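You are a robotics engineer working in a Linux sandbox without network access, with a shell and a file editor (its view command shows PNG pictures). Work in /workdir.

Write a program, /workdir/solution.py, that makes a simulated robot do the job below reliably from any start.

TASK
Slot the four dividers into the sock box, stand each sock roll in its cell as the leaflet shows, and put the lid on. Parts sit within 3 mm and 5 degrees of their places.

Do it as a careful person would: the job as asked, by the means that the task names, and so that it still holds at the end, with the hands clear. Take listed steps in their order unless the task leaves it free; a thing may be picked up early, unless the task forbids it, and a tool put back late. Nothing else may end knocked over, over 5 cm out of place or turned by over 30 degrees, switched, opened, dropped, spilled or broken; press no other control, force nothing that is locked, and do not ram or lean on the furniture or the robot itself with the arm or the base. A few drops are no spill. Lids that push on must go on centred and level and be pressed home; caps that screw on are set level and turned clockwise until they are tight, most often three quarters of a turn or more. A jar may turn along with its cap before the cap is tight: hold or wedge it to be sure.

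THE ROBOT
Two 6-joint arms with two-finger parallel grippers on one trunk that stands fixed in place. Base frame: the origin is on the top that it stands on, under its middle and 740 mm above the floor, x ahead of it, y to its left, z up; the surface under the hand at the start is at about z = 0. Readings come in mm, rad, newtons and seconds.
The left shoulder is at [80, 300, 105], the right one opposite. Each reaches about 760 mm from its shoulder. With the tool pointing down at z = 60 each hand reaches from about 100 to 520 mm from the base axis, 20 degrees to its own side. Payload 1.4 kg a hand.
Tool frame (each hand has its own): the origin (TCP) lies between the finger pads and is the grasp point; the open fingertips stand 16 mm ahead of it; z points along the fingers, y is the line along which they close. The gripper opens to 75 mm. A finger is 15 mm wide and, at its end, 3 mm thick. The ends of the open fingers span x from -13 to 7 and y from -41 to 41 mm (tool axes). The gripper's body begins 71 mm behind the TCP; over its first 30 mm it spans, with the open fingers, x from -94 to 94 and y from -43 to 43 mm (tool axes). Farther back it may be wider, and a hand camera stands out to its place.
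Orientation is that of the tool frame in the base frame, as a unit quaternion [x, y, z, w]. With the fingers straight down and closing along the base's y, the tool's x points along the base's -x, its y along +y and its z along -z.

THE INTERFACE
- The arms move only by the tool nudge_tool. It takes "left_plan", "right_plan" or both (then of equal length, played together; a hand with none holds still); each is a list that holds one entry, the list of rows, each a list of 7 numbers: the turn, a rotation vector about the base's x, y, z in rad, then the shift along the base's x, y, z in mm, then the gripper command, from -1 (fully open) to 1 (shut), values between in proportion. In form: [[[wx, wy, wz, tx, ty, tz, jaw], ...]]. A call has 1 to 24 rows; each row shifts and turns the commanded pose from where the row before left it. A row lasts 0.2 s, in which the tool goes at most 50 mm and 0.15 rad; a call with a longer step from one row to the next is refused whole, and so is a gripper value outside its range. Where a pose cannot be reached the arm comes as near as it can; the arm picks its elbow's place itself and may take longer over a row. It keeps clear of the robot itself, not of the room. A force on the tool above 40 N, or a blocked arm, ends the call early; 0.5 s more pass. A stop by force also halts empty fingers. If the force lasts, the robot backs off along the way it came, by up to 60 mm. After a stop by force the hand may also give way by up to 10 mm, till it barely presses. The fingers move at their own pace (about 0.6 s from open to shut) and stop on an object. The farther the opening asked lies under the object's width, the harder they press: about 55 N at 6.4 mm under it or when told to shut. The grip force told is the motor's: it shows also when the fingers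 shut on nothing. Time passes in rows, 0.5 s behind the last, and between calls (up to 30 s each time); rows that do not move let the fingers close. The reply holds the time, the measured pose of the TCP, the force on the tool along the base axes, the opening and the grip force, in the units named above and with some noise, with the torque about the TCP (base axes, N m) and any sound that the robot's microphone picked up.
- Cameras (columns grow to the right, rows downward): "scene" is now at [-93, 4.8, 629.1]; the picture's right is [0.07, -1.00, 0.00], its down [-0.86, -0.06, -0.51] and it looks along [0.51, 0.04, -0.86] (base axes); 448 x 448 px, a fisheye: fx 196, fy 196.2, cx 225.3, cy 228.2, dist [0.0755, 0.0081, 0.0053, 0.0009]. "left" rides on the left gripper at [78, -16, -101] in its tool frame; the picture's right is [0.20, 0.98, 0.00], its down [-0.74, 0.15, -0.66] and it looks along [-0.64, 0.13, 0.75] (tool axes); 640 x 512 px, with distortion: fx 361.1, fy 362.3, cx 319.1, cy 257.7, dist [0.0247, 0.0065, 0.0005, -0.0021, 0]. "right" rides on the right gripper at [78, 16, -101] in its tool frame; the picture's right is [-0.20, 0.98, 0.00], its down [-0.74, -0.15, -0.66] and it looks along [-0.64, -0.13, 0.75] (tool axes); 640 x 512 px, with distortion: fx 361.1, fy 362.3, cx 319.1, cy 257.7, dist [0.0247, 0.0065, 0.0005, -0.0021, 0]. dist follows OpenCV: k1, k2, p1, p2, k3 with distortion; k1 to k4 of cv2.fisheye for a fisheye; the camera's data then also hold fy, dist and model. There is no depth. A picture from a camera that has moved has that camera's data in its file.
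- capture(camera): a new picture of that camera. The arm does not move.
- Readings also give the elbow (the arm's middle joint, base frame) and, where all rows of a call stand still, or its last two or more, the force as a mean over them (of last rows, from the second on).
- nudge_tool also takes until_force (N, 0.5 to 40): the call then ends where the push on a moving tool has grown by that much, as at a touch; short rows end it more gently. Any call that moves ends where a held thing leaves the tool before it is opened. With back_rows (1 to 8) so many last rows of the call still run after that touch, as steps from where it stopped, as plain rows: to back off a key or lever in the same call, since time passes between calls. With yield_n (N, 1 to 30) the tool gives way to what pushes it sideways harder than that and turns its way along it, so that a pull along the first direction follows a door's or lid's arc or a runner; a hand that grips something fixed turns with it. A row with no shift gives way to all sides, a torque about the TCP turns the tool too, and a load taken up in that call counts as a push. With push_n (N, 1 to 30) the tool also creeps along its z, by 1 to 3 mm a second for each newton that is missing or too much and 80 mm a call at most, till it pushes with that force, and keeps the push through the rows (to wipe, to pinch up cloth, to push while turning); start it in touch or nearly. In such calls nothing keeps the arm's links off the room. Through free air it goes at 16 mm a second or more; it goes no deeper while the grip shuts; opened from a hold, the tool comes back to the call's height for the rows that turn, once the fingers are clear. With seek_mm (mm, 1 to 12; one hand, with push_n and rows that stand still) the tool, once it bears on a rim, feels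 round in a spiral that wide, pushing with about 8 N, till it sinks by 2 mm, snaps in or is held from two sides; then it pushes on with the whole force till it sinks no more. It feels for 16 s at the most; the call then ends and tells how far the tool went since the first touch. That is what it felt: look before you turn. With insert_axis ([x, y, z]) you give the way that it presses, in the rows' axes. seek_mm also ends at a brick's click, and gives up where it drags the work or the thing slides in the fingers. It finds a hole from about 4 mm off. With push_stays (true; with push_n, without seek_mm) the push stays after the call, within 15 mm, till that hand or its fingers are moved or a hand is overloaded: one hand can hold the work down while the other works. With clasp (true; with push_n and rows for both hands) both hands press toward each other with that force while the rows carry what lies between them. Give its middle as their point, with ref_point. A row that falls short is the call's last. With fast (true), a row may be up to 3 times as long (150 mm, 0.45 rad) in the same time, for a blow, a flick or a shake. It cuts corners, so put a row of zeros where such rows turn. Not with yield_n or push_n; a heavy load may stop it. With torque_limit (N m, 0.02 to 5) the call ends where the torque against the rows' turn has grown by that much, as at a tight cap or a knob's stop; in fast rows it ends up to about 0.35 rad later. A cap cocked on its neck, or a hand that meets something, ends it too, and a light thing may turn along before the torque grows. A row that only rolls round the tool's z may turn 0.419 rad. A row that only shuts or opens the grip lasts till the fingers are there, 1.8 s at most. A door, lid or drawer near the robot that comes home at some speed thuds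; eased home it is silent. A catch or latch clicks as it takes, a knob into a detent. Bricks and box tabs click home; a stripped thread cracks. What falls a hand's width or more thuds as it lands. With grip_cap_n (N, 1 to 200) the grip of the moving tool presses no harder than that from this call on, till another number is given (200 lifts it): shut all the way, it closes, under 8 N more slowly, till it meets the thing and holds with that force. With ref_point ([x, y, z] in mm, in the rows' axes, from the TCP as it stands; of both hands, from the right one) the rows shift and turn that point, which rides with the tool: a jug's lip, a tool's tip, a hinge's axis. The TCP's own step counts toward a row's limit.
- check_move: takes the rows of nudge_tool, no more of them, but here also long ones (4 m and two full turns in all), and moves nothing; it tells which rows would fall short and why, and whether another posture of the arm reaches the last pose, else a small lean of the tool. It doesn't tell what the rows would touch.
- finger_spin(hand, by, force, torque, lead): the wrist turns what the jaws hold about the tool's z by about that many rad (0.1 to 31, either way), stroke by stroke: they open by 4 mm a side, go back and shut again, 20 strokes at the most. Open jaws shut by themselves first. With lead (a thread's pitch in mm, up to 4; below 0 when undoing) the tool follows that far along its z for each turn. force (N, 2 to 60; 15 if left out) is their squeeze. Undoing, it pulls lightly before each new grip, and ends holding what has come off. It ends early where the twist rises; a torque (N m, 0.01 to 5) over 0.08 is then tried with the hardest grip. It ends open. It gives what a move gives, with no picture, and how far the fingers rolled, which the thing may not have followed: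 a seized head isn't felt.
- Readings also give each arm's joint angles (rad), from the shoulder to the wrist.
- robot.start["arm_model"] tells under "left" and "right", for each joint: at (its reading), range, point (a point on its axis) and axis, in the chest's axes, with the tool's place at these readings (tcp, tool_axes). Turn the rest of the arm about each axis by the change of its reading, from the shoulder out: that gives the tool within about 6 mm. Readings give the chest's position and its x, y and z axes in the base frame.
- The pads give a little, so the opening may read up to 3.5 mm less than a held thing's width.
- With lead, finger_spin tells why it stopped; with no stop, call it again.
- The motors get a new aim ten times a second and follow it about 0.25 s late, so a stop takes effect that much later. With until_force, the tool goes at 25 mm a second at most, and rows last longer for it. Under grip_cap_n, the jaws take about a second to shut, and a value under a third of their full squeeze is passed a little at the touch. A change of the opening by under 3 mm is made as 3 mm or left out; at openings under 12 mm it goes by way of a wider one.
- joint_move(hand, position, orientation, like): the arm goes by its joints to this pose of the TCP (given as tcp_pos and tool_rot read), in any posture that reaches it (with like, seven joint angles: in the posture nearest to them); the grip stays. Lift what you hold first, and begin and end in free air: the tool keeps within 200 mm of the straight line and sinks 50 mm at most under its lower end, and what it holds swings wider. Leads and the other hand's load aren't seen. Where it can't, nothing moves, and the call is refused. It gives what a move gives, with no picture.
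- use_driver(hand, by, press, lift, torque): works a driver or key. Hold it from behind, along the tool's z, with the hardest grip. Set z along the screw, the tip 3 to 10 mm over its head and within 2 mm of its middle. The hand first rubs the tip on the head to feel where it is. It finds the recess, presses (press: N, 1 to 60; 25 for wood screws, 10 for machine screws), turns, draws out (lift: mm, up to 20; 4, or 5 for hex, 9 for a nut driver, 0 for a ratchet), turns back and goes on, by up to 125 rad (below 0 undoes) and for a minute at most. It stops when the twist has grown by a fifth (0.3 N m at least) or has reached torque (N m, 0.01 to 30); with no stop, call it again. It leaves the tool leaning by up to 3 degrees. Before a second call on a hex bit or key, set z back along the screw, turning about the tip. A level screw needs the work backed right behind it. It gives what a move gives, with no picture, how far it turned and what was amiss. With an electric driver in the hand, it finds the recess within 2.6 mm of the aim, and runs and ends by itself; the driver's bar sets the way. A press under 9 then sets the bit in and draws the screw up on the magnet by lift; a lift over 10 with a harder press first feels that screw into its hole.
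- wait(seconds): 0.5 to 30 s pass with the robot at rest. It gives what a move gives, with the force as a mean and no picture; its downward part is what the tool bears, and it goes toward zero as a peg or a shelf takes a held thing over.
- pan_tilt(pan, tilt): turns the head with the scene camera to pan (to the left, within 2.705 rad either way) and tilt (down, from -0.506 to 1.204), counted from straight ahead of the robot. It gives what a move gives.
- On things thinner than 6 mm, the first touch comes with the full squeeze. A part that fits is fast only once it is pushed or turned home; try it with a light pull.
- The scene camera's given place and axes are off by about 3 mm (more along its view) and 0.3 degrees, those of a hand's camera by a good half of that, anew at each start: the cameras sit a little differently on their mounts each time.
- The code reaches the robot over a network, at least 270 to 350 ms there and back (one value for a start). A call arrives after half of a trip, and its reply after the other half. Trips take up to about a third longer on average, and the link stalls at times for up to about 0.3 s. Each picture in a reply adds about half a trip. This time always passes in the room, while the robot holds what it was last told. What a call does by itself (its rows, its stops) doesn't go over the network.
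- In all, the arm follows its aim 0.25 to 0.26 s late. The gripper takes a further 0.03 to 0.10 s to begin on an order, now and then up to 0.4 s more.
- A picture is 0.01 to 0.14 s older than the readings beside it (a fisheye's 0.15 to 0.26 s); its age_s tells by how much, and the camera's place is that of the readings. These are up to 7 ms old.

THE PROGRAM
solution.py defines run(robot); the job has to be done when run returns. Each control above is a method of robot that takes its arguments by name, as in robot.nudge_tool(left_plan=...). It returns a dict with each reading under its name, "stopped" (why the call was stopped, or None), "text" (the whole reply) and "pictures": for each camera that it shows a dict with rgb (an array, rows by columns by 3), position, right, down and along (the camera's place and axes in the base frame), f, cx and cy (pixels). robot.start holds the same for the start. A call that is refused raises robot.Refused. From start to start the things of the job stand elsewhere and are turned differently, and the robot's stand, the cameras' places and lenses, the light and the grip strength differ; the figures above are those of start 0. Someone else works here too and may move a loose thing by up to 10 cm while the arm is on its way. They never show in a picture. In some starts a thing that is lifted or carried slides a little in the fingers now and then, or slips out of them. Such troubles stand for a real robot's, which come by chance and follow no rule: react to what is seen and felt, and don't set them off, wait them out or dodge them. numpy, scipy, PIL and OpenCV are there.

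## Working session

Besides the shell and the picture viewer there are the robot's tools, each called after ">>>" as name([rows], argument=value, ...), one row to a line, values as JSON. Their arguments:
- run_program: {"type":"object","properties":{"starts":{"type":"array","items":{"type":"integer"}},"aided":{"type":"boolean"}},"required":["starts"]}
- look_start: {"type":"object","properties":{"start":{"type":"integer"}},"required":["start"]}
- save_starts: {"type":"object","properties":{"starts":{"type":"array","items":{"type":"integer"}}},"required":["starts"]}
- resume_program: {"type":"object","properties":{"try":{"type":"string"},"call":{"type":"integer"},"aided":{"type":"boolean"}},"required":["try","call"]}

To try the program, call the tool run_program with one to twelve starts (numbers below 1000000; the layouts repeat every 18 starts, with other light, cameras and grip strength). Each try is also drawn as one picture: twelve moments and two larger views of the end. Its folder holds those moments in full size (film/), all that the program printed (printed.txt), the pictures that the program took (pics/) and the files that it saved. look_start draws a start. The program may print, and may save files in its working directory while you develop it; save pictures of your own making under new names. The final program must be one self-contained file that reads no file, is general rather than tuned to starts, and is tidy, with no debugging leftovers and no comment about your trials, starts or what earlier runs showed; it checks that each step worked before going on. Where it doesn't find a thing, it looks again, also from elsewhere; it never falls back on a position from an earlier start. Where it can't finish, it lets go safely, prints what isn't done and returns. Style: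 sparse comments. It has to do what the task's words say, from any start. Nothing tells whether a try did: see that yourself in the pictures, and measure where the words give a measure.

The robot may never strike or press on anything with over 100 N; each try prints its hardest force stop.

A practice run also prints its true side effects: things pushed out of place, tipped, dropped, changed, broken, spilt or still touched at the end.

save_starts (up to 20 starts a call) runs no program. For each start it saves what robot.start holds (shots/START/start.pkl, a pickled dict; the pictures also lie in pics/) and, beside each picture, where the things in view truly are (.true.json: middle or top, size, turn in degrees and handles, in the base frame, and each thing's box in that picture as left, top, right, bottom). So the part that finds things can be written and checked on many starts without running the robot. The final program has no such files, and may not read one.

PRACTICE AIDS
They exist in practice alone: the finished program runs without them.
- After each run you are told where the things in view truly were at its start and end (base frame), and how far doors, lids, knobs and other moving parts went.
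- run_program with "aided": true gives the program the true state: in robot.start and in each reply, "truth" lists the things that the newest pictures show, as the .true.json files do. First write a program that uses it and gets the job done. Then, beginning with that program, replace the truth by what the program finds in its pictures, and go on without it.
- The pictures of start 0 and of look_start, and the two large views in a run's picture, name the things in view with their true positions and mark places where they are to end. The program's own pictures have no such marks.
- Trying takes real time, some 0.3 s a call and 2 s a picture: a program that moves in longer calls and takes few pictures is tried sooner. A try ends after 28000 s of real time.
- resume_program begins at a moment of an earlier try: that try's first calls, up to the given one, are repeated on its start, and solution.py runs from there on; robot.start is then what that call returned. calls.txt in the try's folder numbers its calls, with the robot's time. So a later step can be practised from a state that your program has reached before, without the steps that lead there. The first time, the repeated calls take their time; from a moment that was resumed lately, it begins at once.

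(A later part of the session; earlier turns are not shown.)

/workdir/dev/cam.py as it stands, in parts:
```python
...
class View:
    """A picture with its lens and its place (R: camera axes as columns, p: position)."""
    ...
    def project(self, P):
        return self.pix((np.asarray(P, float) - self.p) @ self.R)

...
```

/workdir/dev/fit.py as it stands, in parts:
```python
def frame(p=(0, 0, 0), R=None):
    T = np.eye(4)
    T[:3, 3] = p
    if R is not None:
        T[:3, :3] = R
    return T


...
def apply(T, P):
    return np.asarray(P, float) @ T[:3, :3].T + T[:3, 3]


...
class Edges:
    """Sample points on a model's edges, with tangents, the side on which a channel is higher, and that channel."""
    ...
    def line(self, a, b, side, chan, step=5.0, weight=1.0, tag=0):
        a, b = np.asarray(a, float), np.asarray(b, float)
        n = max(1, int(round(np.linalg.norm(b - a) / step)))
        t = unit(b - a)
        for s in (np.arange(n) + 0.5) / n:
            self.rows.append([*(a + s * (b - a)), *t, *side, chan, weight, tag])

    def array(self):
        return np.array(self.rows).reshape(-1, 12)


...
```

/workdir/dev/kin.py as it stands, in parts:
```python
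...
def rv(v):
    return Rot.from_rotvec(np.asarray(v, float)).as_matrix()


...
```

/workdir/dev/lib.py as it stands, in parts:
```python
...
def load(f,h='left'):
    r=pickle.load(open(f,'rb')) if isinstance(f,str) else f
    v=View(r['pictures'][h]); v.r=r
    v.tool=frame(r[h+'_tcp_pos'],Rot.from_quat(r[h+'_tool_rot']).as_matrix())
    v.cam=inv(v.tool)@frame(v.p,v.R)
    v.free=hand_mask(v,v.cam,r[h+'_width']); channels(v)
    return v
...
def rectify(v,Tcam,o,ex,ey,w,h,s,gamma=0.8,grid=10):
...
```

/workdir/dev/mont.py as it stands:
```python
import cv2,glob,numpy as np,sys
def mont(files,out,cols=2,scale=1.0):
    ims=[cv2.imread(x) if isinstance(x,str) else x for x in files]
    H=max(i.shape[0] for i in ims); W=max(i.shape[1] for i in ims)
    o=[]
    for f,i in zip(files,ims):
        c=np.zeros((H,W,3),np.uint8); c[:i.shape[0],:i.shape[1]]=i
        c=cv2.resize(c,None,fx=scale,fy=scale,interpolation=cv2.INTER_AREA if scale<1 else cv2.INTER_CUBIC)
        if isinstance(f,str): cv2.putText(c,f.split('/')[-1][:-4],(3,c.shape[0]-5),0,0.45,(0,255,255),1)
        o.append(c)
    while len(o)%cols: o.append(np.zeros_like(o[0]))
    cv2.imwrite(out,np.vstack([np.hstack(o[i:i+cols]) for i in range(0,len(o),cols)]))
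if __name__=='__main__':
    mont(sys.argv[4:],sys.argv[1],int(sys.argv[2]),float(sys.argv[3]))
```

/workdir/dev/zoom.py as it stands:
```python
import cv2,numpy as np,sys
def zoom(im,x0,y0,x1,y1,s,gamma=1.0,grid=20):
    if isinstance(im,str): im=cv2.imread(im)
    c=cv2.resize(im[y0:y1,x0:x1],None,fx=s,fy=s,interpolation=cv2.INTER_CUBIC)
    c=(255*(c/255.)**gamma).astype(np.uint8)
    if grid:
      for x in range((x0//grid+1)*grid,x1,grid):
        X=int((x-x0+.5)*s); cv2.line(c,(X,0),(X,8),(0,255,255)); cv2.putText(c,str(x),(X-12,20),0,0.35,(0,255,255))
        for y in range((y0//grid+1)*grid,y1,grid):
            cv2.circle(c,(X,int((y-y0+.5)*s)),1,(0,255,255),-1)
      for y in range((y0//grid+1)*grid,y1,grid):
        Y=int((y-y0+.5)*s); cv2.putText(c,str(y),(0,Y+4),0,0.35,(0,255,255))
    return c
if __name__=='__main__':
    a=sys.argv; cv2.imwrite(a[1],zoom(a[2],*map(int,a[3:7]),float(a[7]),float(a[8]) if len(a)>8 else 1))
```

View /workdir/pics/a.png

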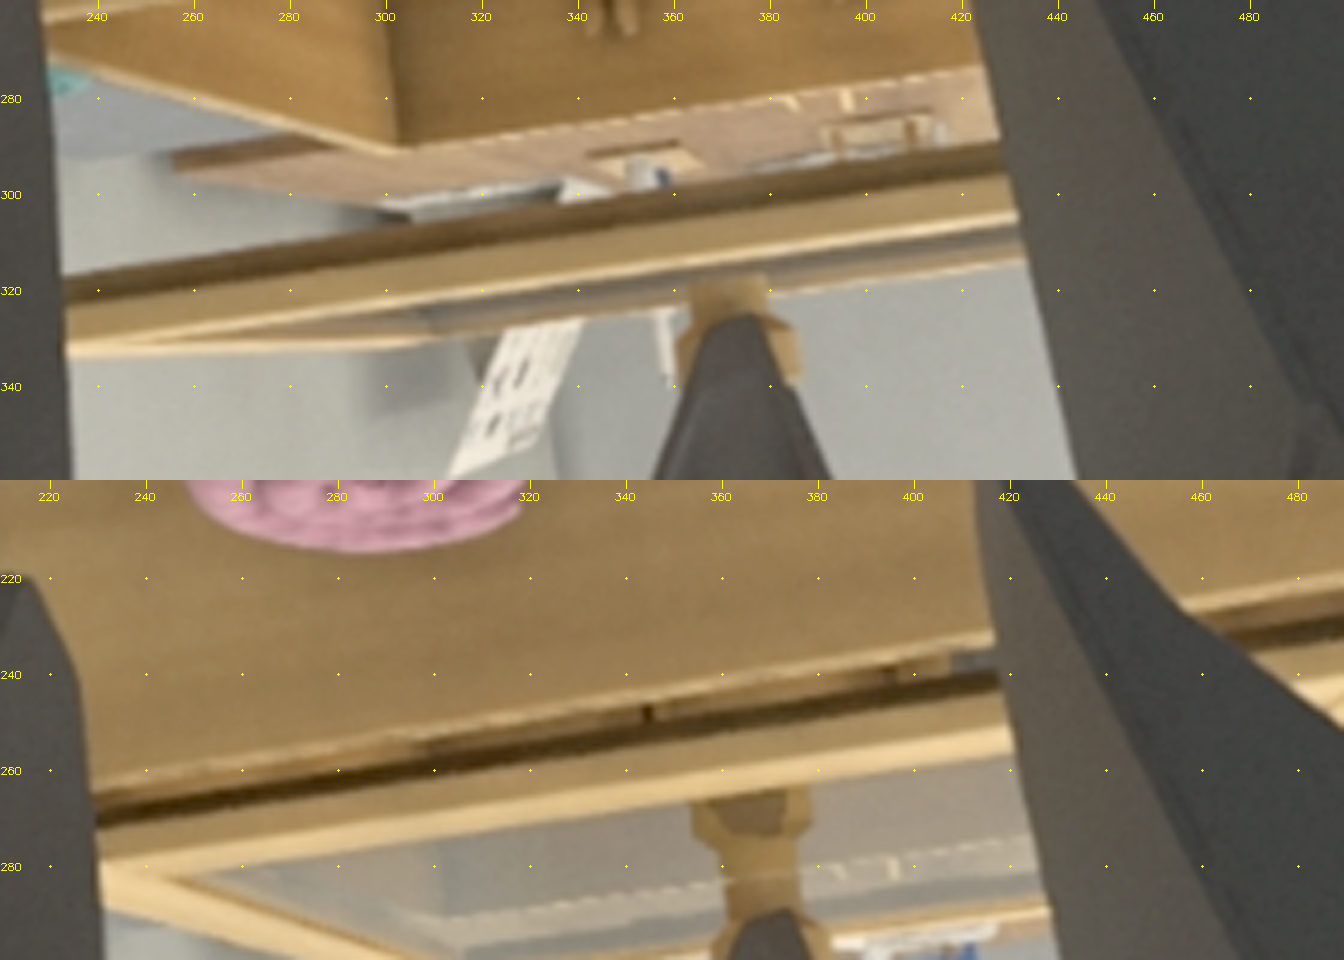

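View /workdir/pics/b.png

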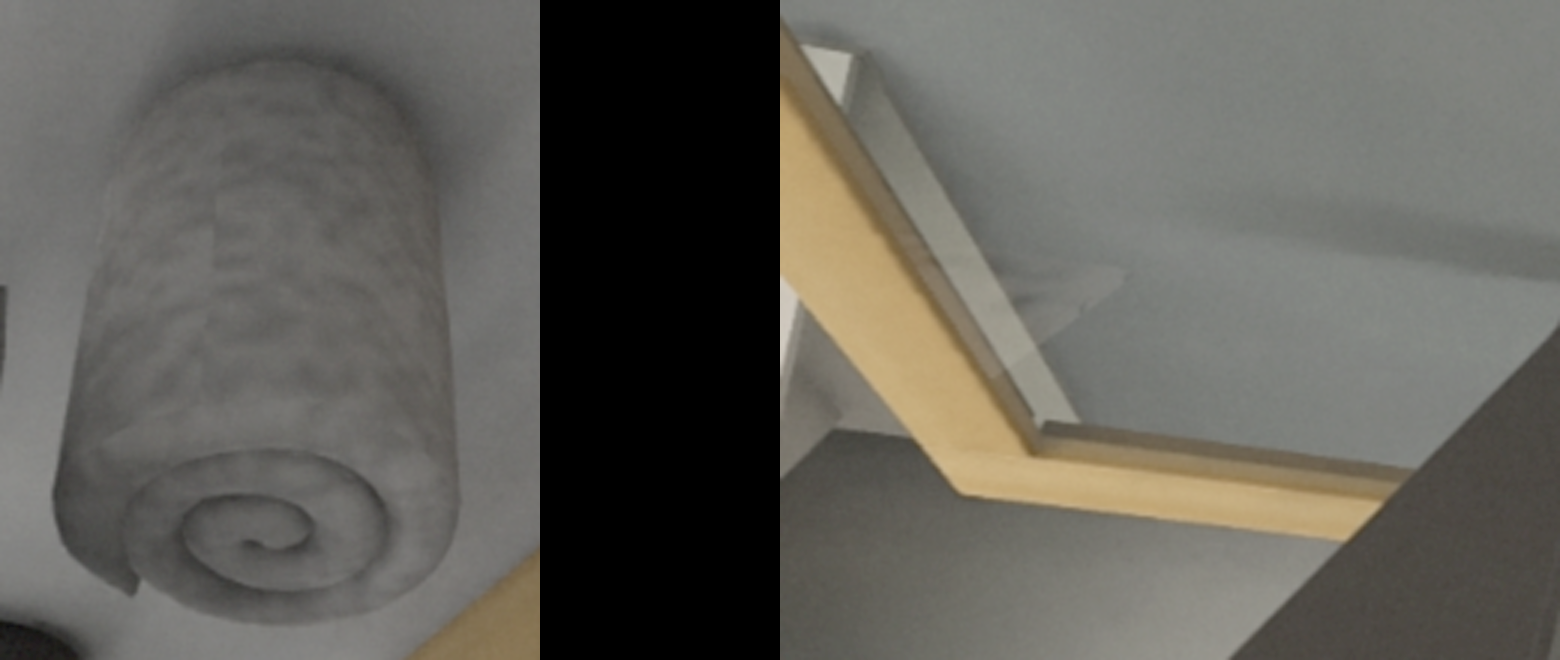

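```bash
cd /workdir; cat > dev/t10.py <<'EOF'
exec(open('/workdir/dev/lib.py').read())
out=[]
# sock tops from start pictures
for st in range(18):
  s=pickle.load(open(f'/workdir/shots/{st}/start.pkl','rb'))
  for h in ('left','right'):
    v=load(s,h)
    for t in json.load(open(f'/workdir/shots/{st}/pics/000_{h}.true.json'))['things']:
        if 'roll' not in t['name']: continue
        c=np.array(t['centre'])+[0,0,32]; uv=v.project(c+[[0,0,0],[30,0,0],[-30,0,0],[0,30,0],[0,-30,0]]).round().astype(int)
        if (uv<0).any() or (uv>=[640,512]).any() or not v.free[uv[:,1],uv[:,0]].all(): continue
        R=rv([0,0,np.radians(t['yaw'])])
        out.append(rectify(v,frame(v.p,v.R),c+R@[-40,40,0],R[:,0],-R[:,1],80,80,2.2,0.7,0))
print(len(out))
fs=sorted(glob.glob('/workdir/runs/004_start1/snap*')); v=load(fs[4])
def lid_model(eye):
    e=Edges()
    for k,(a,b) in enumerate(((137,116),(116,137))):
        for s in (1,-1):
            u,t=np.eye(3)[k]*s,np.eye(3)[1-k]
            if eye@u<a: e.line(u*a-t*(b-3),u*a+t*(b-3),-u,0,tag=1)
    return e.array()
mont(out[:16],'/workdir/pics/a.png',8)
o2=[]
for v,c,yaw in ((load(fs[4]),[481,429,11],-91),(load(sorted(glob.glob('/workdir/runs/005_start2/snap*'))[17]),[498,611,11],85),(load(sorted(glob.glob('/workdir/runs/008_start1/snap*'))[8]),[481,429,11],-91)):
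    B=frame(c,rv([0,0,np.radians(yaw)])); T0=inv(v.tool@v.cam)@B
    F=fit(v,lid_model,T0,np.diag(np.r_[[0.04]*3,[6]*3]**2)); print(F['hits'],F['share'],F['d'])
    o2.append(rectify(v,inv(F['T']),[-150,130,0],[1,0,0],[0,-1,0],300,260,1.55))
    # width of the frame
    for k,(a,b) in enumerate(((137,116),(116,137))):
        for s in (1,-1):
            u,t=np.eye(3)[k]*s,np.eye(3)[1-k]; w=np.arange(-4,30,0.1)
            P=u*(a-w)[:,None,None]+t*np.linspace(-b+30,b-30,60)[None,:,None]; uv=v.pix(apply(F['T'],P)); k_=uv.round().astype(int)
            ok=(k_>0).all(2)&(k_<[639,511]).all(2); ok=ok.all(0)
            if ok.sum()<5: continue
            uv=uv[:,ok];k_=k_[:,ok]; ok=v.free[k_[...,1],k_[...,0]].all(0)
            if ok.sum()<5: continue
            val=map_coordinates(v.chan[0],[uv[:,ok,1],uv[:,ok,0]],order=1).mean(1); g=np.gradient(val)
            print('  side',k,s,'edges %.1f %.1f'%(w[g.argmax()],w[g.argmin()]),'eye',inv(F['T'])[:3,3]@u,inv(F['T'])[2,3])
mont(o2,'/workdir/pics/b.png',3)
o3=[]
for st in (1,3,8,15):
    s=pickle.load(open(f'/workdir/shots/{st}/start.pkl','rb')); v=View(s['pictures']['scene'])
    t=[t for t in json.load(open(f'/workdir/shots/{st}/pics/000_scene.true.json'))['things'] if t['name']=='leaflet'][0]
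    R=rv([0,0,np.radians(t['yaw'])]); up=R@[0,np.sin(0.47),np.cos(0.47)]
    o=np.array(t['centre'])*[1,1,0]+R@[0,-96.5,0]
    o3.append(rectify(v,frame(v.p,v.R),o-R[:,0]*240+up*330,R[:,0],-up,480,360,0.72,1,30))
mont(o3,'/workdir/pics/c.png',4)
mont(['/workdir/pics/a.png','/workdir/pics/b.png','/workdir/pics/c.png'],'/workdir/pics/a.png',1)
EOF
python3 dev/t10.py
```

```text
6
87 1.0 [ 0.01 -0.    0.02 -3.04 -0.53  2.34]
  side 0 1 edges 0.0 18.9 eye 27.12055877202297 199.23145839644158
  side 0 -1 edges -0.1 19.0 eye -27.12055877202297 199.23145839644158
  side 1 1 edges 0.0 19.5 eye -154.71970225231175 199.23145839644158
  side 1 -1 edges -0.4 18.7 eye 154.71970225231175 199.23145839644158
79 0.7669902912621359 [-0.01 -0.06 -0.01  8.26 -1.39  8.93]
  side 0 1 edges 0.0 19.9 eye -134.6516931279344 218.81750205678202
  side 0 -1 edges 0.6 20.0 eye 134.6516931279344 218.81750205678202
  side 1 1 edges -2.8 16.8 eye 153.19028395673604 218.81750205678202
  side 1 -1 edges 0.0 20.7 eye -153.19028395673604 218.81750205678202
102 1.0 [ 0.01 -0.    0.01 -1.5   1.5   2.66]
  side 0 1 edges 0.0 18.9 eye 16.19371267523565 184.71978435903273
  side 0 -1 edges 0.0 19.0 eye -16.19371267523565 184.71978435903273
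  side 1 1 edges 0.1 19.4 eye -141.55651516176775 184.71978435903273
```

View /workdir/pics/a.png

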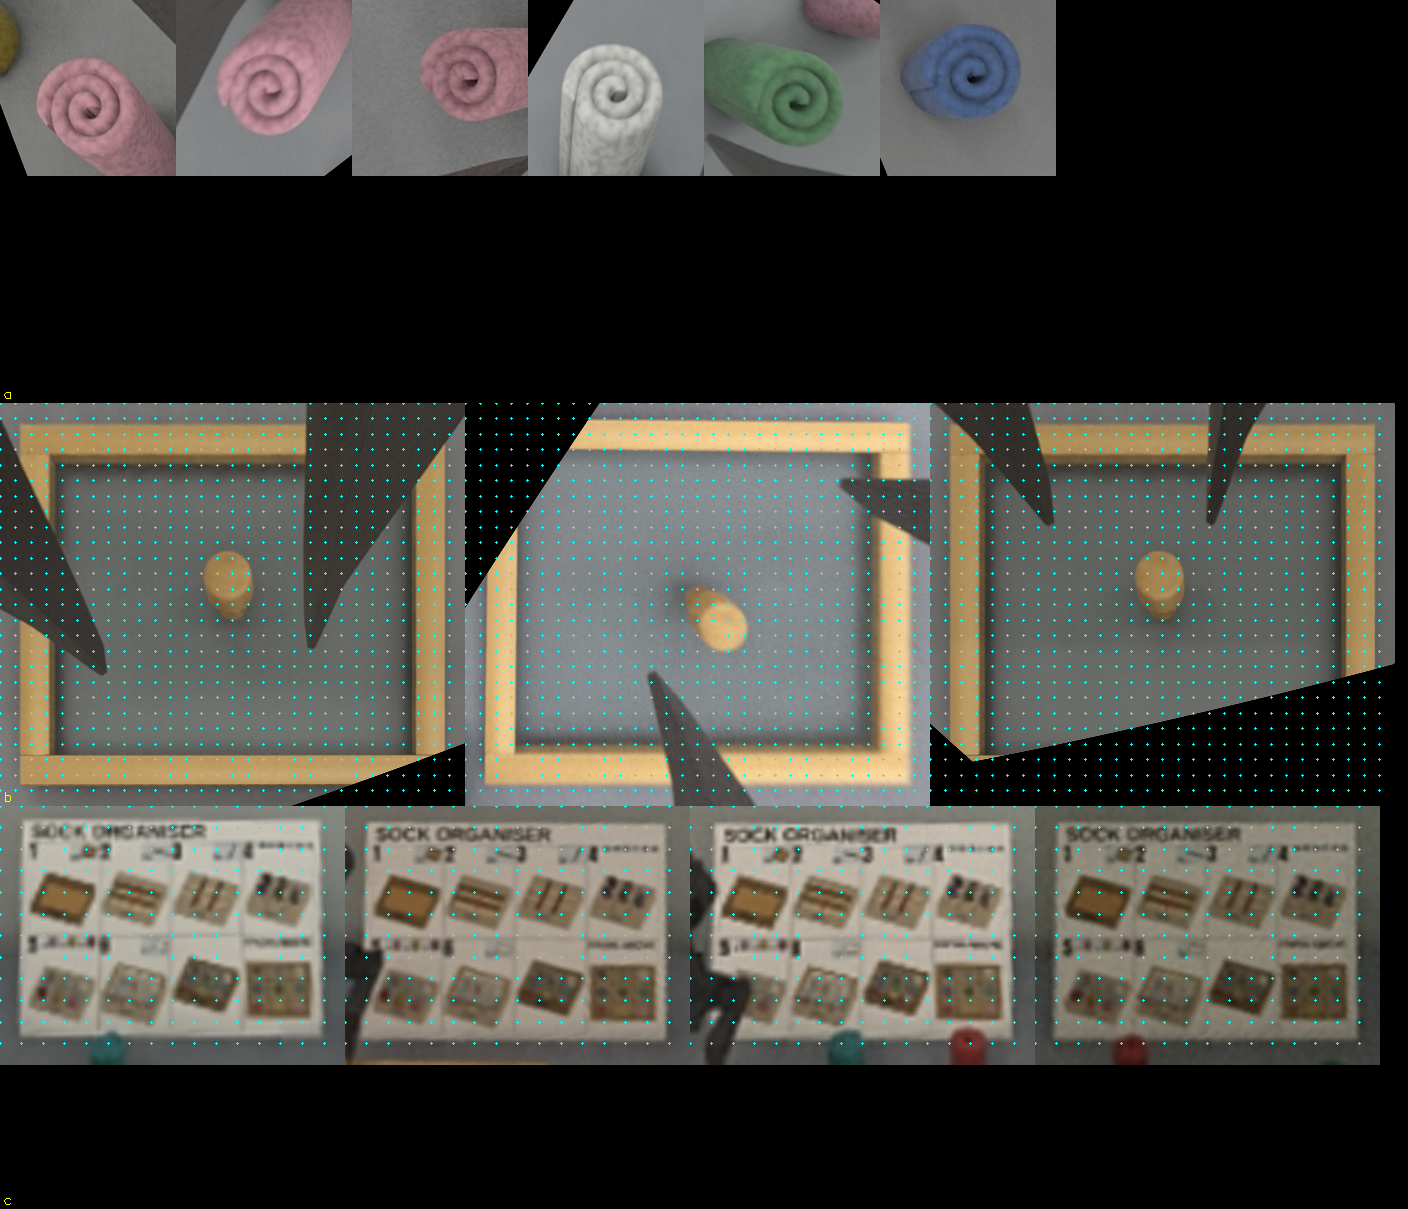

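```bash
mkdir -p /workdir/src && cd /workdir && cat > src/a_geom.py <<'EOF'
"""Assembles the sock organiser: dividers, sock rolls, lid. Lengths are in mm, angles in rad."""
import cv2
import numpy as np
from scipy.ndimage import map_coordinates, maximum_filter, uniform_filter1d
from scipy.optimize import linear_sum_assignment
from scipy.signal import fftconvolve
from scipy.spatial.transform import Rotation as Rot

DEG = np.pi / 180
X, Y, Z = np.eye(3)
DOWN = np.diag([-1.0, 1.0, -1.0])

# The product's measures. The box's x runs from its label to its back, a divider's x along it.
BOX, WALL, RIM, FLOOR = np.array([116.0, 137.0]), 7.0, 80.0, 6.5
PITCH = np.array([74.0, 88.0])
LENGTH, PLATE, TALL = {'long': 258.0, 'short': 216.0}, 4.0, 48.0
ROLL_R, ROLL_H = 24.0, 64.0
LID_BAR, LID_TOP, LID_PLUG, KNOB_R, KNOB_TOP = 19.0, 11.0, 5.0, 14.0, 35.0
SHEET, SHEET_LEAN = np.array([420.0, 297.0]), 27 * DEG


class Trouble(Exception):
    """A step did not work out."""


# ---------------------------------------------------------------- geometry

def unit(v):
    v = np.asarray(v, float)
    return v / (np.linalg.norm(v, axis=-1, keepdims=True) + 1e-12)


def rot(v):
    return Rot.from_rotvec(v).as_matrix()


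def rotvec(R):
    return Rot.from_matrix(R).as_rotvec()


def frame(p=(0, 0, 0), R=None):
    T = np.eye(4)
    T[:3, 3] = p
    if R is not None:
        T[:3, :3] = R
    return T


def upright(p, yaw=0.0):
    return frame(p, rot(Z * yaw))


def yaw_of(T):
    return np.arctan2(T[1, 0], T[0, 0])


def wrap(a, period=2 * np.pi):
    return (a + period / 2) % period - period / 2


def inv(T):
    return frame(-T[:3, :3].T @ T[:3, 3], T[:3, :3].T)


def apply(T, P):
    return np.asarray(P, float) @ T[:3, :3].T + T[:3, 3]


def shifted(T, d):
    return frame(T[:3, 3] + d, T[:3, :3])


def twist(d):
    return frame(d[3:], rot(d[:3]))


def untwist(T):
    return np.r_[rotvec(T[:3, :3]), T[:3, 3]]


def adjoint(T):
    """Carries a twist from the frame T into the frame in which T is given."""
    A = np.kron(np.eye(2), T[:3, :3])
    A[3:, :3] = np.cross(T[:3, 3], T[:3, :3].T).T
    return A


def spread(turn, shift):
    """Covariance of a twist, from deviations in degrees and mm."""
    return np.diag(np.r_[np.ones(3) * turn * DEG, np.ones(3) * shift] ** 2)


def tool_at(p, yaw, lean=0.0):
    """Fingers down with the camera looking along yaw; lean tips them that way."""
    return frame(p, rot(Z * yaw) @ rot(-Y * lean) @ DOWN)


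def grid(*axes):
    return np.stack(np.meshgrid(*axes, indexing='ij'), -1).reshape(-1, len(axes)).astype(float)


class Kinematics:
    JOINTS = [0, 1, 3, 4, 5, 6]

    def __init__(self, model, chest):
        self.home = np.array(model['at'])[self.JOINTS]
        self.low, self.high = np.array(model['range'])[self.JOINTS].T
        self.point = np.array(model['point'])[self.JOINTS] + chest
        self.axis = unit(np.array(model['axis'])[self.JOINTS])
        self.tool = frame(model['tcp'] + chest, Rot.from_matrix(np.array(model['tool_axes']).T).as_matrix())
        self.base = self.point[0] * [1, 1, 0]
        self.cross = np.array([np.cross(a, np.eye(3)).T for a in self.axis])

    def chain(self, q):
        """Tool frames, joint points and joint axes for rows of joint angles."""
        d = np.atleast_2d(q) - self.home
        T = np.tile(np.eye(4), (len(d), 1, 1))
        points, axes = [], []
        for j, K in enumerate(self.cross):
            points.append(T[:, :3, :3] @ self.point[j] + T[:, :3, 3])
            axes.append(T[:, :3, :3] @ self.axis[j])
            step = np.tile(np.eye(4), (len(d), 1, 1))
            step[:, :3, :3] += np.sin(d[:, j, None, None]) * K + (1 - np.cos(d[:, j, None, None])) * (K @ K)
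            step[:, :3, 3] = self.point[j] - step[:, :3, :3] @ self.point[j]
            T = T @ step
        return T @ self.tool, np.stack(points, 1), np.stack(axes, 1)

    def pose(self, q):
        return self.chain(q)[0][0]

    def jacobian(self, q):
        """Twist of the tool in its own frame for each joint."""
        T, P, A = (a[0] for a in self.chain(q))
        return np.c_[A @ T[:3, :3], np.cross(A, T[:3, 3] - P) @ T[:3, :3]].T

    def solve(self, goals):
        """Joint angles for each tool frame; NaN where there are none."""
        goals = np.asarray(goals).reshape(-1, 4, 4)
        wrist = goals[:, :3, :3] @ apply(inv(self.tool), self.point[5]) + goals[:, :3, 3] - self.base
        ahead = self.tool[:3, 3] - self.base
        q = np.tile(self.home, (len(goals), 1))
        q[:, 0] += self.axis[0, 2] * (np.arctan2(wrist[:, 1], wrist[:, 0]) - np.arctan2(ahead[1], ahead[0]))
        T, _, A = self.chain(q)
        q[:, 5] += np.arctan2((np.cross(T[:, :3, 1], goals[:, :3, 1]) * A[:, 5]).sum(1), (T[:, :3, 1] * goals[:, :3, 1]).sum(1))
        for _ in range(25):
            T, P, A = self.chain(q)
            e = np.c_[rotvec(goals[:, :3, :3] @ T[:, :3, :3].transpose(0, 2, 1)), (goals - T)[:, :3, 3] / 200]
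            if np.abs(e).max() < 2e-5:
                break
            J = np.concatenate([A, np.cross(A, T[:, None, :3, 3] - P) / 200], 2)
            dq = np.linalg.solve(J @ J.transpose(0, 2, 1) + 1e-3 * np.eye(6), J @ e[..., None])[..., 0]
            q += dq * np.minimum(1, 0.4 / (np.abs(dq).max(1, keepdims=True) + 1e-9))
        q[:, 5] = wrap(q[:, 5])
        q[np.abs(e).max(1) > 1e-3] = np.nan
        return q

    def margin(self, q):
        """Least angle to a joint's end or to the stretched elbow."""
        m = np.minimum(q - self.low - [0, 0, 0.3, 0, 0, 0], self.high - q).min(-1)
        return np.where(np.isnan(m), -9.0, m)
EOF
cat > dev/reach.py <<'EOF'
import pickle,time
exec(open('/workdir/src/a_geom.py').read())
np.set_printoptions(precision=2,suppress=True,linewidth=170)
s=pickle.load(open('/workdir/shots/0/start.pkl','rb'))
K=Kinematics(s['arm_model']['left'],np.array([0,0,105.]))
t=time.time()
G=[tool_at([60+r,300,30],0,37*DEG) for r in range(500,660,10)]
q=K.solve(G); print(np.c_[np.arange(500,660,10),q,K.margin(q)],time.time()-t)
rng=np.random.default_rng(0); Q=rng.uniform([-2,-0.6,0.4,-0.5,0.9,-2],[2,1.5,2.4,1.5,2.2,2],(500,6)); t=time.time()
q=K.solve(K.chain(Q)[0]); print(time.time()-t,(np.abs(q-Q).max(1)<0.01).mean())
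for st in (15,16):
    s=pickle.load(open(f'/workdir/shots/{st}/start.pkl','rb')); print(s['arm_model']['left']['at'],s['arm_model']['right']['at'],s['arm_model']['left']['point'][0])
EOF
python3 dev/reach.py
```

```text
[[500.    -0.     0.53   1.63   0.34   1.57   0.     1.19]
 [510.    -0.     0.56   1.57   0.36   1.57   0.     1.17]
 [520.    -0.     0.6    1.51   0.39   1.57   0.     1.15]
 [530.    -0.     0.64   1.45   0.41   1.57   0.     1.11]
 [540.    -0.     0.68   1.38   0.44   1.57   0.     1.04]
 [550.    -0.     0.72   1.31   0.47   1.57   0.     0.97]
 [560.    -0.     0.76   1.23   0.5    1.57   0.     0.9 ]
 [570.    -0.     0.81   1.15   0.53   1.57   0.     0.82]
 [580.    -0.     0.86   1.07   0.57   1.57   0.     0.73]
 [590.    -0.     0.91   0.97   0.61   1.57   0.     0.63]
 [600.    -0.     0.97   0.86   0.66   1.57   0.     0.52]
 [610.    -0.     1.05   0.72   0.73   1.57   0.     0.39]
 [620.    -0.     1.15   0.52   0.82   1.57   0.     0.19]
 [630.      nan    nan    nan    nan    nan    nan  -9.  ]
 [640.      nan    nan    nan    nan    nan    nan  -9.  ]
 [650.      nan    nan    nan    nan    nan    nan  -9.  ]] 0.008632421493530273
0.053904056549072266 0.936
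[-0.89658, 0.05323, 0.0, 1.7764, 1.31982, 1.5776, -0.88837] [0.00332, 0.43389, 0.0, 1.2713, 1.43082, 1.56294, 0.01134] [60.0, 300.0, -40.9]
[-0.88837, 0.05515, 0.0, 1.72212, 1.3734, 1.57848, -0.8772] [0.0089, -0.36582, 0.0, 1.9333, 1.06849, 1.56748, 0.01623] [60.0, 300.0, -40.9]
```

```bash
cd /workdir && ls -la . src dev runs && cat src/a_geom.py
```

```text
.:
total 40
drwxr-xr-x  8 agent agent 4096 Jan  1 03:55 .
drwxr-xr-x 22 root  root  4096 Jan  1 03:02 ..
drwxr-xr-x  2 agent agent 4096 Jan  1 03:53 dev
drwxr-xr-x  2 agent agent 4096 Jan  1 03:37 pics
drwxr-xr-x 10 agent agent 4096 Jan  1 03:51 runs
drwxr-xr-x 20 agent agent 4096 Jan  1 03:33 shots
-rw-r--r--  1 agent agent 6041 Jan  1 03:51 solution.py
drwxr-xr-x  2 agent agent 4096 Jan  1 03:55 src
drwxr-xr-x  3 agent agent 4096 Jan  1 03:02 start0

dev:
total 14628
drwxr-xr-x 2 agent agent     4096 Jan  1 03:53 .
drwxr-xr-x 8 agent agent     4096 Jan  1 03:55 ..
-rw-r--r-- 1 agent agent     1806 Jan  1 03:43 basic.py
-rw-r--r-- 1 agent agent 14810666 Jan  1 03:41 boxviews.pkl
-rw-r--r-- 1 agent agent    60850 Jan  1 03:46 cal.pkl
-rw-r--r-- 1 agent agent     2182 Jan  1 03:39 cam.py
-rw-r--r-- 1 agent agent     1191 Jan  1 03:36 ex1.py
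-rw-r--r-- 1 agent agent     1615 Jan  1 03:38 ex2.py
-rw-r--r-- 1 agent agent     1397 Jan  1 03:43 ex3.py
-rw-r--r-- 1 agent agent     1503 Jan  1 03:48 ex4.py
-rw-r--r-- 1 agent agent     2111 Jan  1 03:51 ex5.py
-rw-r--r-- 1 agent agent     5603 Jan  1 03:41 fit.py
-rw-r--r-- 1 agent agent     2124 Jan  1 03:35 kin.py
-rw-r--r-- 1 agent agent     3022 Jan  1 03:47 lib.py
-rw-r--r-- 1 agent agent      780 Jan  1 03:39 mont.py
-rw-r--r-- 1 agent agent      772 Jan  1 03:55 reach.py
-rw-r--r-- 1 agent agent      818 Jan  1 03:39 t1.py
-rw-r--r-- 1 agent agent     2885 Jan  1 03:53 t10.py
-rw-r--r-- 1 agent agent     1444 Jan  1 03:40 t2.py
-rw-r--r-- 1 agent agent     1297 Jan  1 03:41 t3.py
-rw-r--r-- 1 agent agent      318 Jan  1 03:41 t4.py
-rw-r--r-- 1 agent agent      721 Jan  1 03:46 t5.py
-rw-r--r-- 1 agent agent      952 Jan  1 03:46 t6.py
-rw-r--r-- 1 agent agent     1405 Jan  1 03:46 t7.py
-rw-r--r-- 1 agent agent     1796 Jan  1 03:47 t8.py
-rw-r--r-- 1 agent agent     1111 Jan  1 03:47 t9.py
-rw-r--r-- 1 agent agent      804 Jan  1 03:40 zoom.py

runs:
total 40
drwxr-xr-x 10 agent agent 4096 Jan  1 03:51 .
drwxr-xr-x  8 agent agent 4096 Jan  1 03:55 ..
drwxr-xr-x  3 agent agent 4096 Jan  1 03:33 002_start1
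drwxr-xr-x  4 agent agent 4096 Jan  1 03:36 003_start1
drwxr-xr-x  4 agent agent 4096 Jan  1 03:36 004_start1
drwxr-xr-x  4 agent agent 4096 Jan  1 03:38 005_start2
drwxr-xr-x  4 agent agent 4096 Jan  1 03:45 006_start10
drwxr-xr-x  4 agent agent 4096 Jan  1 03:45 006_start3
drwxr-xr-x  4 agent agent 4096 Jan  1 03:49 007_start1
drwxr-xr-x  4 agent agent 4096 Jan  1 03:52 008_start1

src:
total 16
drwxr-xr-x 2 agent agent 4096 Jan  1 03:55 .
drwxr-xr-x 8 agent agent 4096 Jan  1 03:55 ..
-rw-r--r-- 1 agent agent 5527 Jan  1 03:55 a_geom.py
"""Assembles the sock organiser: dividers, sock rolls, lid. Lengths are in mm, angles in rad."""
import cv2
import numpy as np
from scipy.ndimage import map_coordinates, maximum_filter, uniform_filter1d
from scipy.optimize import linear_sum_assignment
from scipy.signal import fftconvolve
from scipy.spatial.transform import Rotation as Rot

DEG = np.pi / 180
X, Y, Z = np.eye(3)
DOWN = np.diag([-1.0, 1.0, -1.0])

# The product's measures. The box's x runs from its label to its back, a divider's x along it.
BOX, WALL, RIM, FLOOR = np.array([116.0, 137.0]), 7.0, 80.0, 6.5
PITCH = np.array([74.0, 88.0])
LENGTH, PLATE, TALL = {'long': 258.0, 'short': 216.0}, 4.0, 48.0
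ROLL_R, ROLL_H = 24.0, 64.0
LID_BAR, LID_TOP, LID_PLUG, KNOB_R, KNOB_TOP = 19.0, 11.0, 5.0, 14.0, 35.0
SHEET, SHEET_LEAN = np.array([420.0, 297.0]), 27 * DEG


class Trouble(Exception):
    """A step did not work out."""


# ---------------------------------------------------------------- geometry

def unit(v):
    v = np.asarray(v, float)
    return v / (np.linalg.norm(v, axis=-1, keepdims=True) + 1e-12)


def rot(v):
    return Rot.from_rotvec(v).as_matrix()


def rotvec(R):
    return Rot.from_matrix(R).as_rotvec()


def frame(p=(0, 0, 0), R=None):
    T = np.eye(4)
    T[:3, 3] = p
    if R is not None:
        T[:3, :3] = R
    return T


def upright(p, yaw=0.0):
    return frame(p, rot(Z * yaw))


def yaw_of(T):
    return np.arctan2(T[1, 0], T[0, 0])


def wrap(a, period=2 * np.pi):
    return (a + period / 2) % period - period / 2


def inv(T):
    return frame(-T[:3, :3].T @ T[:3, 3], T[:3, :3].T)


def apply(T, P):
    return np.asarray(P, float) @ T[:3, :3].T + T[:3, 3]


def shifted(T, d):
    return frame(T[:3, 3] + d, T[:3, :3])


def twist(d):
    return frame(d[3:], rot(d[:3]))


def untwist(T):
    return np.r_[rotvec(T[:3, :3]), T[:3, 3]]


def adjoint(T):
    """Carries a twist from the frame T into the frame in which T is given."""
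    A = np.kron(np.eye(2), T[:3, :3])
    A[3:, :3] = np.cross(T[:3, 3], T[:3, :3].T).T
    return A


def spread(turn, shift):
    """Covariance of a twist, from deviations in degrees and mm."""
    return np.diag(np.r_[np.ones(3) * turn * DEG, np.ones(3) * shift] ** 2)


def tool_at(p, yaw, lean=0.0):
    """Fingers down with the camera looking along yaw; lean tips them that way."""
    return frame(p, rot(Z * yaw) @ rot(-Y * lean) @ DOWN)


def grid(*axes):
    return np.stack(np.meshgrid(*axes, indexing='ij'), -1).reshape(-1, len(axes)).astype(float)


class Kinematics:
    JOINTS = [0, 1, 3, 4, 5, 6]

    def __init__(self, model, chest):
        self.home = np.array(model['at'])[self.JOINTS]
        self.low, self.high = np.array(model['range'])[self.JOINTS].T
        self.point = np.array(model['point'])[self.JOINTS] + chest
        self.axis = unit(np.array(model['axis'])[self.JOINTS])
        self.tool = frame(model['tcp'] + chest, Rot.from_matrix(np.array(model['tool_axes']).T).as_matrix())
        self.base = self.point[0] * [1, 1, 0]
        self.cross = np.array([np.cross(a, np.eye(3)).T for a in self.axis])

    def chain(self, q):
        """Tool frames, joint points and joint axes for rows of joint angles."""
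        d = np.atleast_2d(q) - self.home
        T = np.tile(np.eye(4), (len(d), 1, 1))
        points, axes = [], []
        for j, K in enumerate(self.cross):
            points.append(T[:, :3, :3] @ self.point[j] + T[:, :3, 3])
            axes.append(T[:, :3, :3] @ self.axis[j])
            step = np.tile(np.eye(4), (len(d), 1, 1))
            step[:, :3, :3] += np.sin(d[:, j, None, None]) * K + (1 - np.cos(d[:, j, None, None])) * (K @ K)
            step[:, :3, 3] = self.point[j] - step[:, :3, :3] @ self.point[j]
            T = T @ step
        return T @ self.tool, np.stack(points, 1), np.stack(axes, 1)

    def pose(self, q):
        return self.chain(q)[0][0]

    def jacobian(self, q):
        """Twist of the tool in its own frame for each joint."""
        T, P, A = (a[0] for a in self.chain(q))
        return np.c_[A @ T[:3, :3], np.cross(A, T[:3, 3] - P) @ T[:3, :3]].T

    def solve(self, goals):
        """Joint angles for each tool frame; NaN where there are none."""
        goals = np.asarray(goals).reshape(-1, 4, 4)
        wrist = goals[:, :3, :3] @ apply(inv(self.tool), self.point[5]) + goals[:, :3, 3] - self.base
        ahead = self.tool[:3, 3] - self.base
        q = np.tile(self.home, (len(goals), 1))
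        q[:, 0] += self.axis[0, 2] * (np.arctan2(wrist[:, 1], wrist[:, 0]) - np.arctan2(ahead[1], ahead[0]))
        T, _, A = self.chain(q)
        q[:, 5] += np.arctan2((np.cross(T[:, :3, 1], goals[:, :3, 1]) * A[:, 5]).sum(1), (T[:, :3, 1] * goals[:, :3, 1]).sum(1))
        for _ in range(25):
            T, P, A = self.chain(q)
            e = np.c_[rotvec(goals[:, :3, :3] @ T[:, :3, :3].transpose(0, 2, 1)), (goals - T)[:, :3, 3] / 200]
            if np.abs(e).max() < 2e-5:
                break
            J = np.concatenate([A, np.cross(A, T[:, None, :3, 3] - P) / 200], 2)
            dq = np.linalg.solve(J @ J.transpose(0, 2, 1) + 1e-3 * np.eye(6), J @ e[..., None])[..., 0]
            q += dq * np.minimum(1, 0.4 / (np.abs(dq).max(1, keepdims=True) + 1e-9))
        q[:, 5] = wrap(q[:, 5])
        q[np.abs(e).max(1) > 1e-3] = np.nan
        return q

    def margin(self, q):
        """Least angle to a joint's end or to the stretched elbow."""
        m = np.minimum(q - self.low - [0, 0, 0.3, 0, 0, 0], self.high - q).min(-1)
        return np.where(np.isnan(m), -9.0, m)
```

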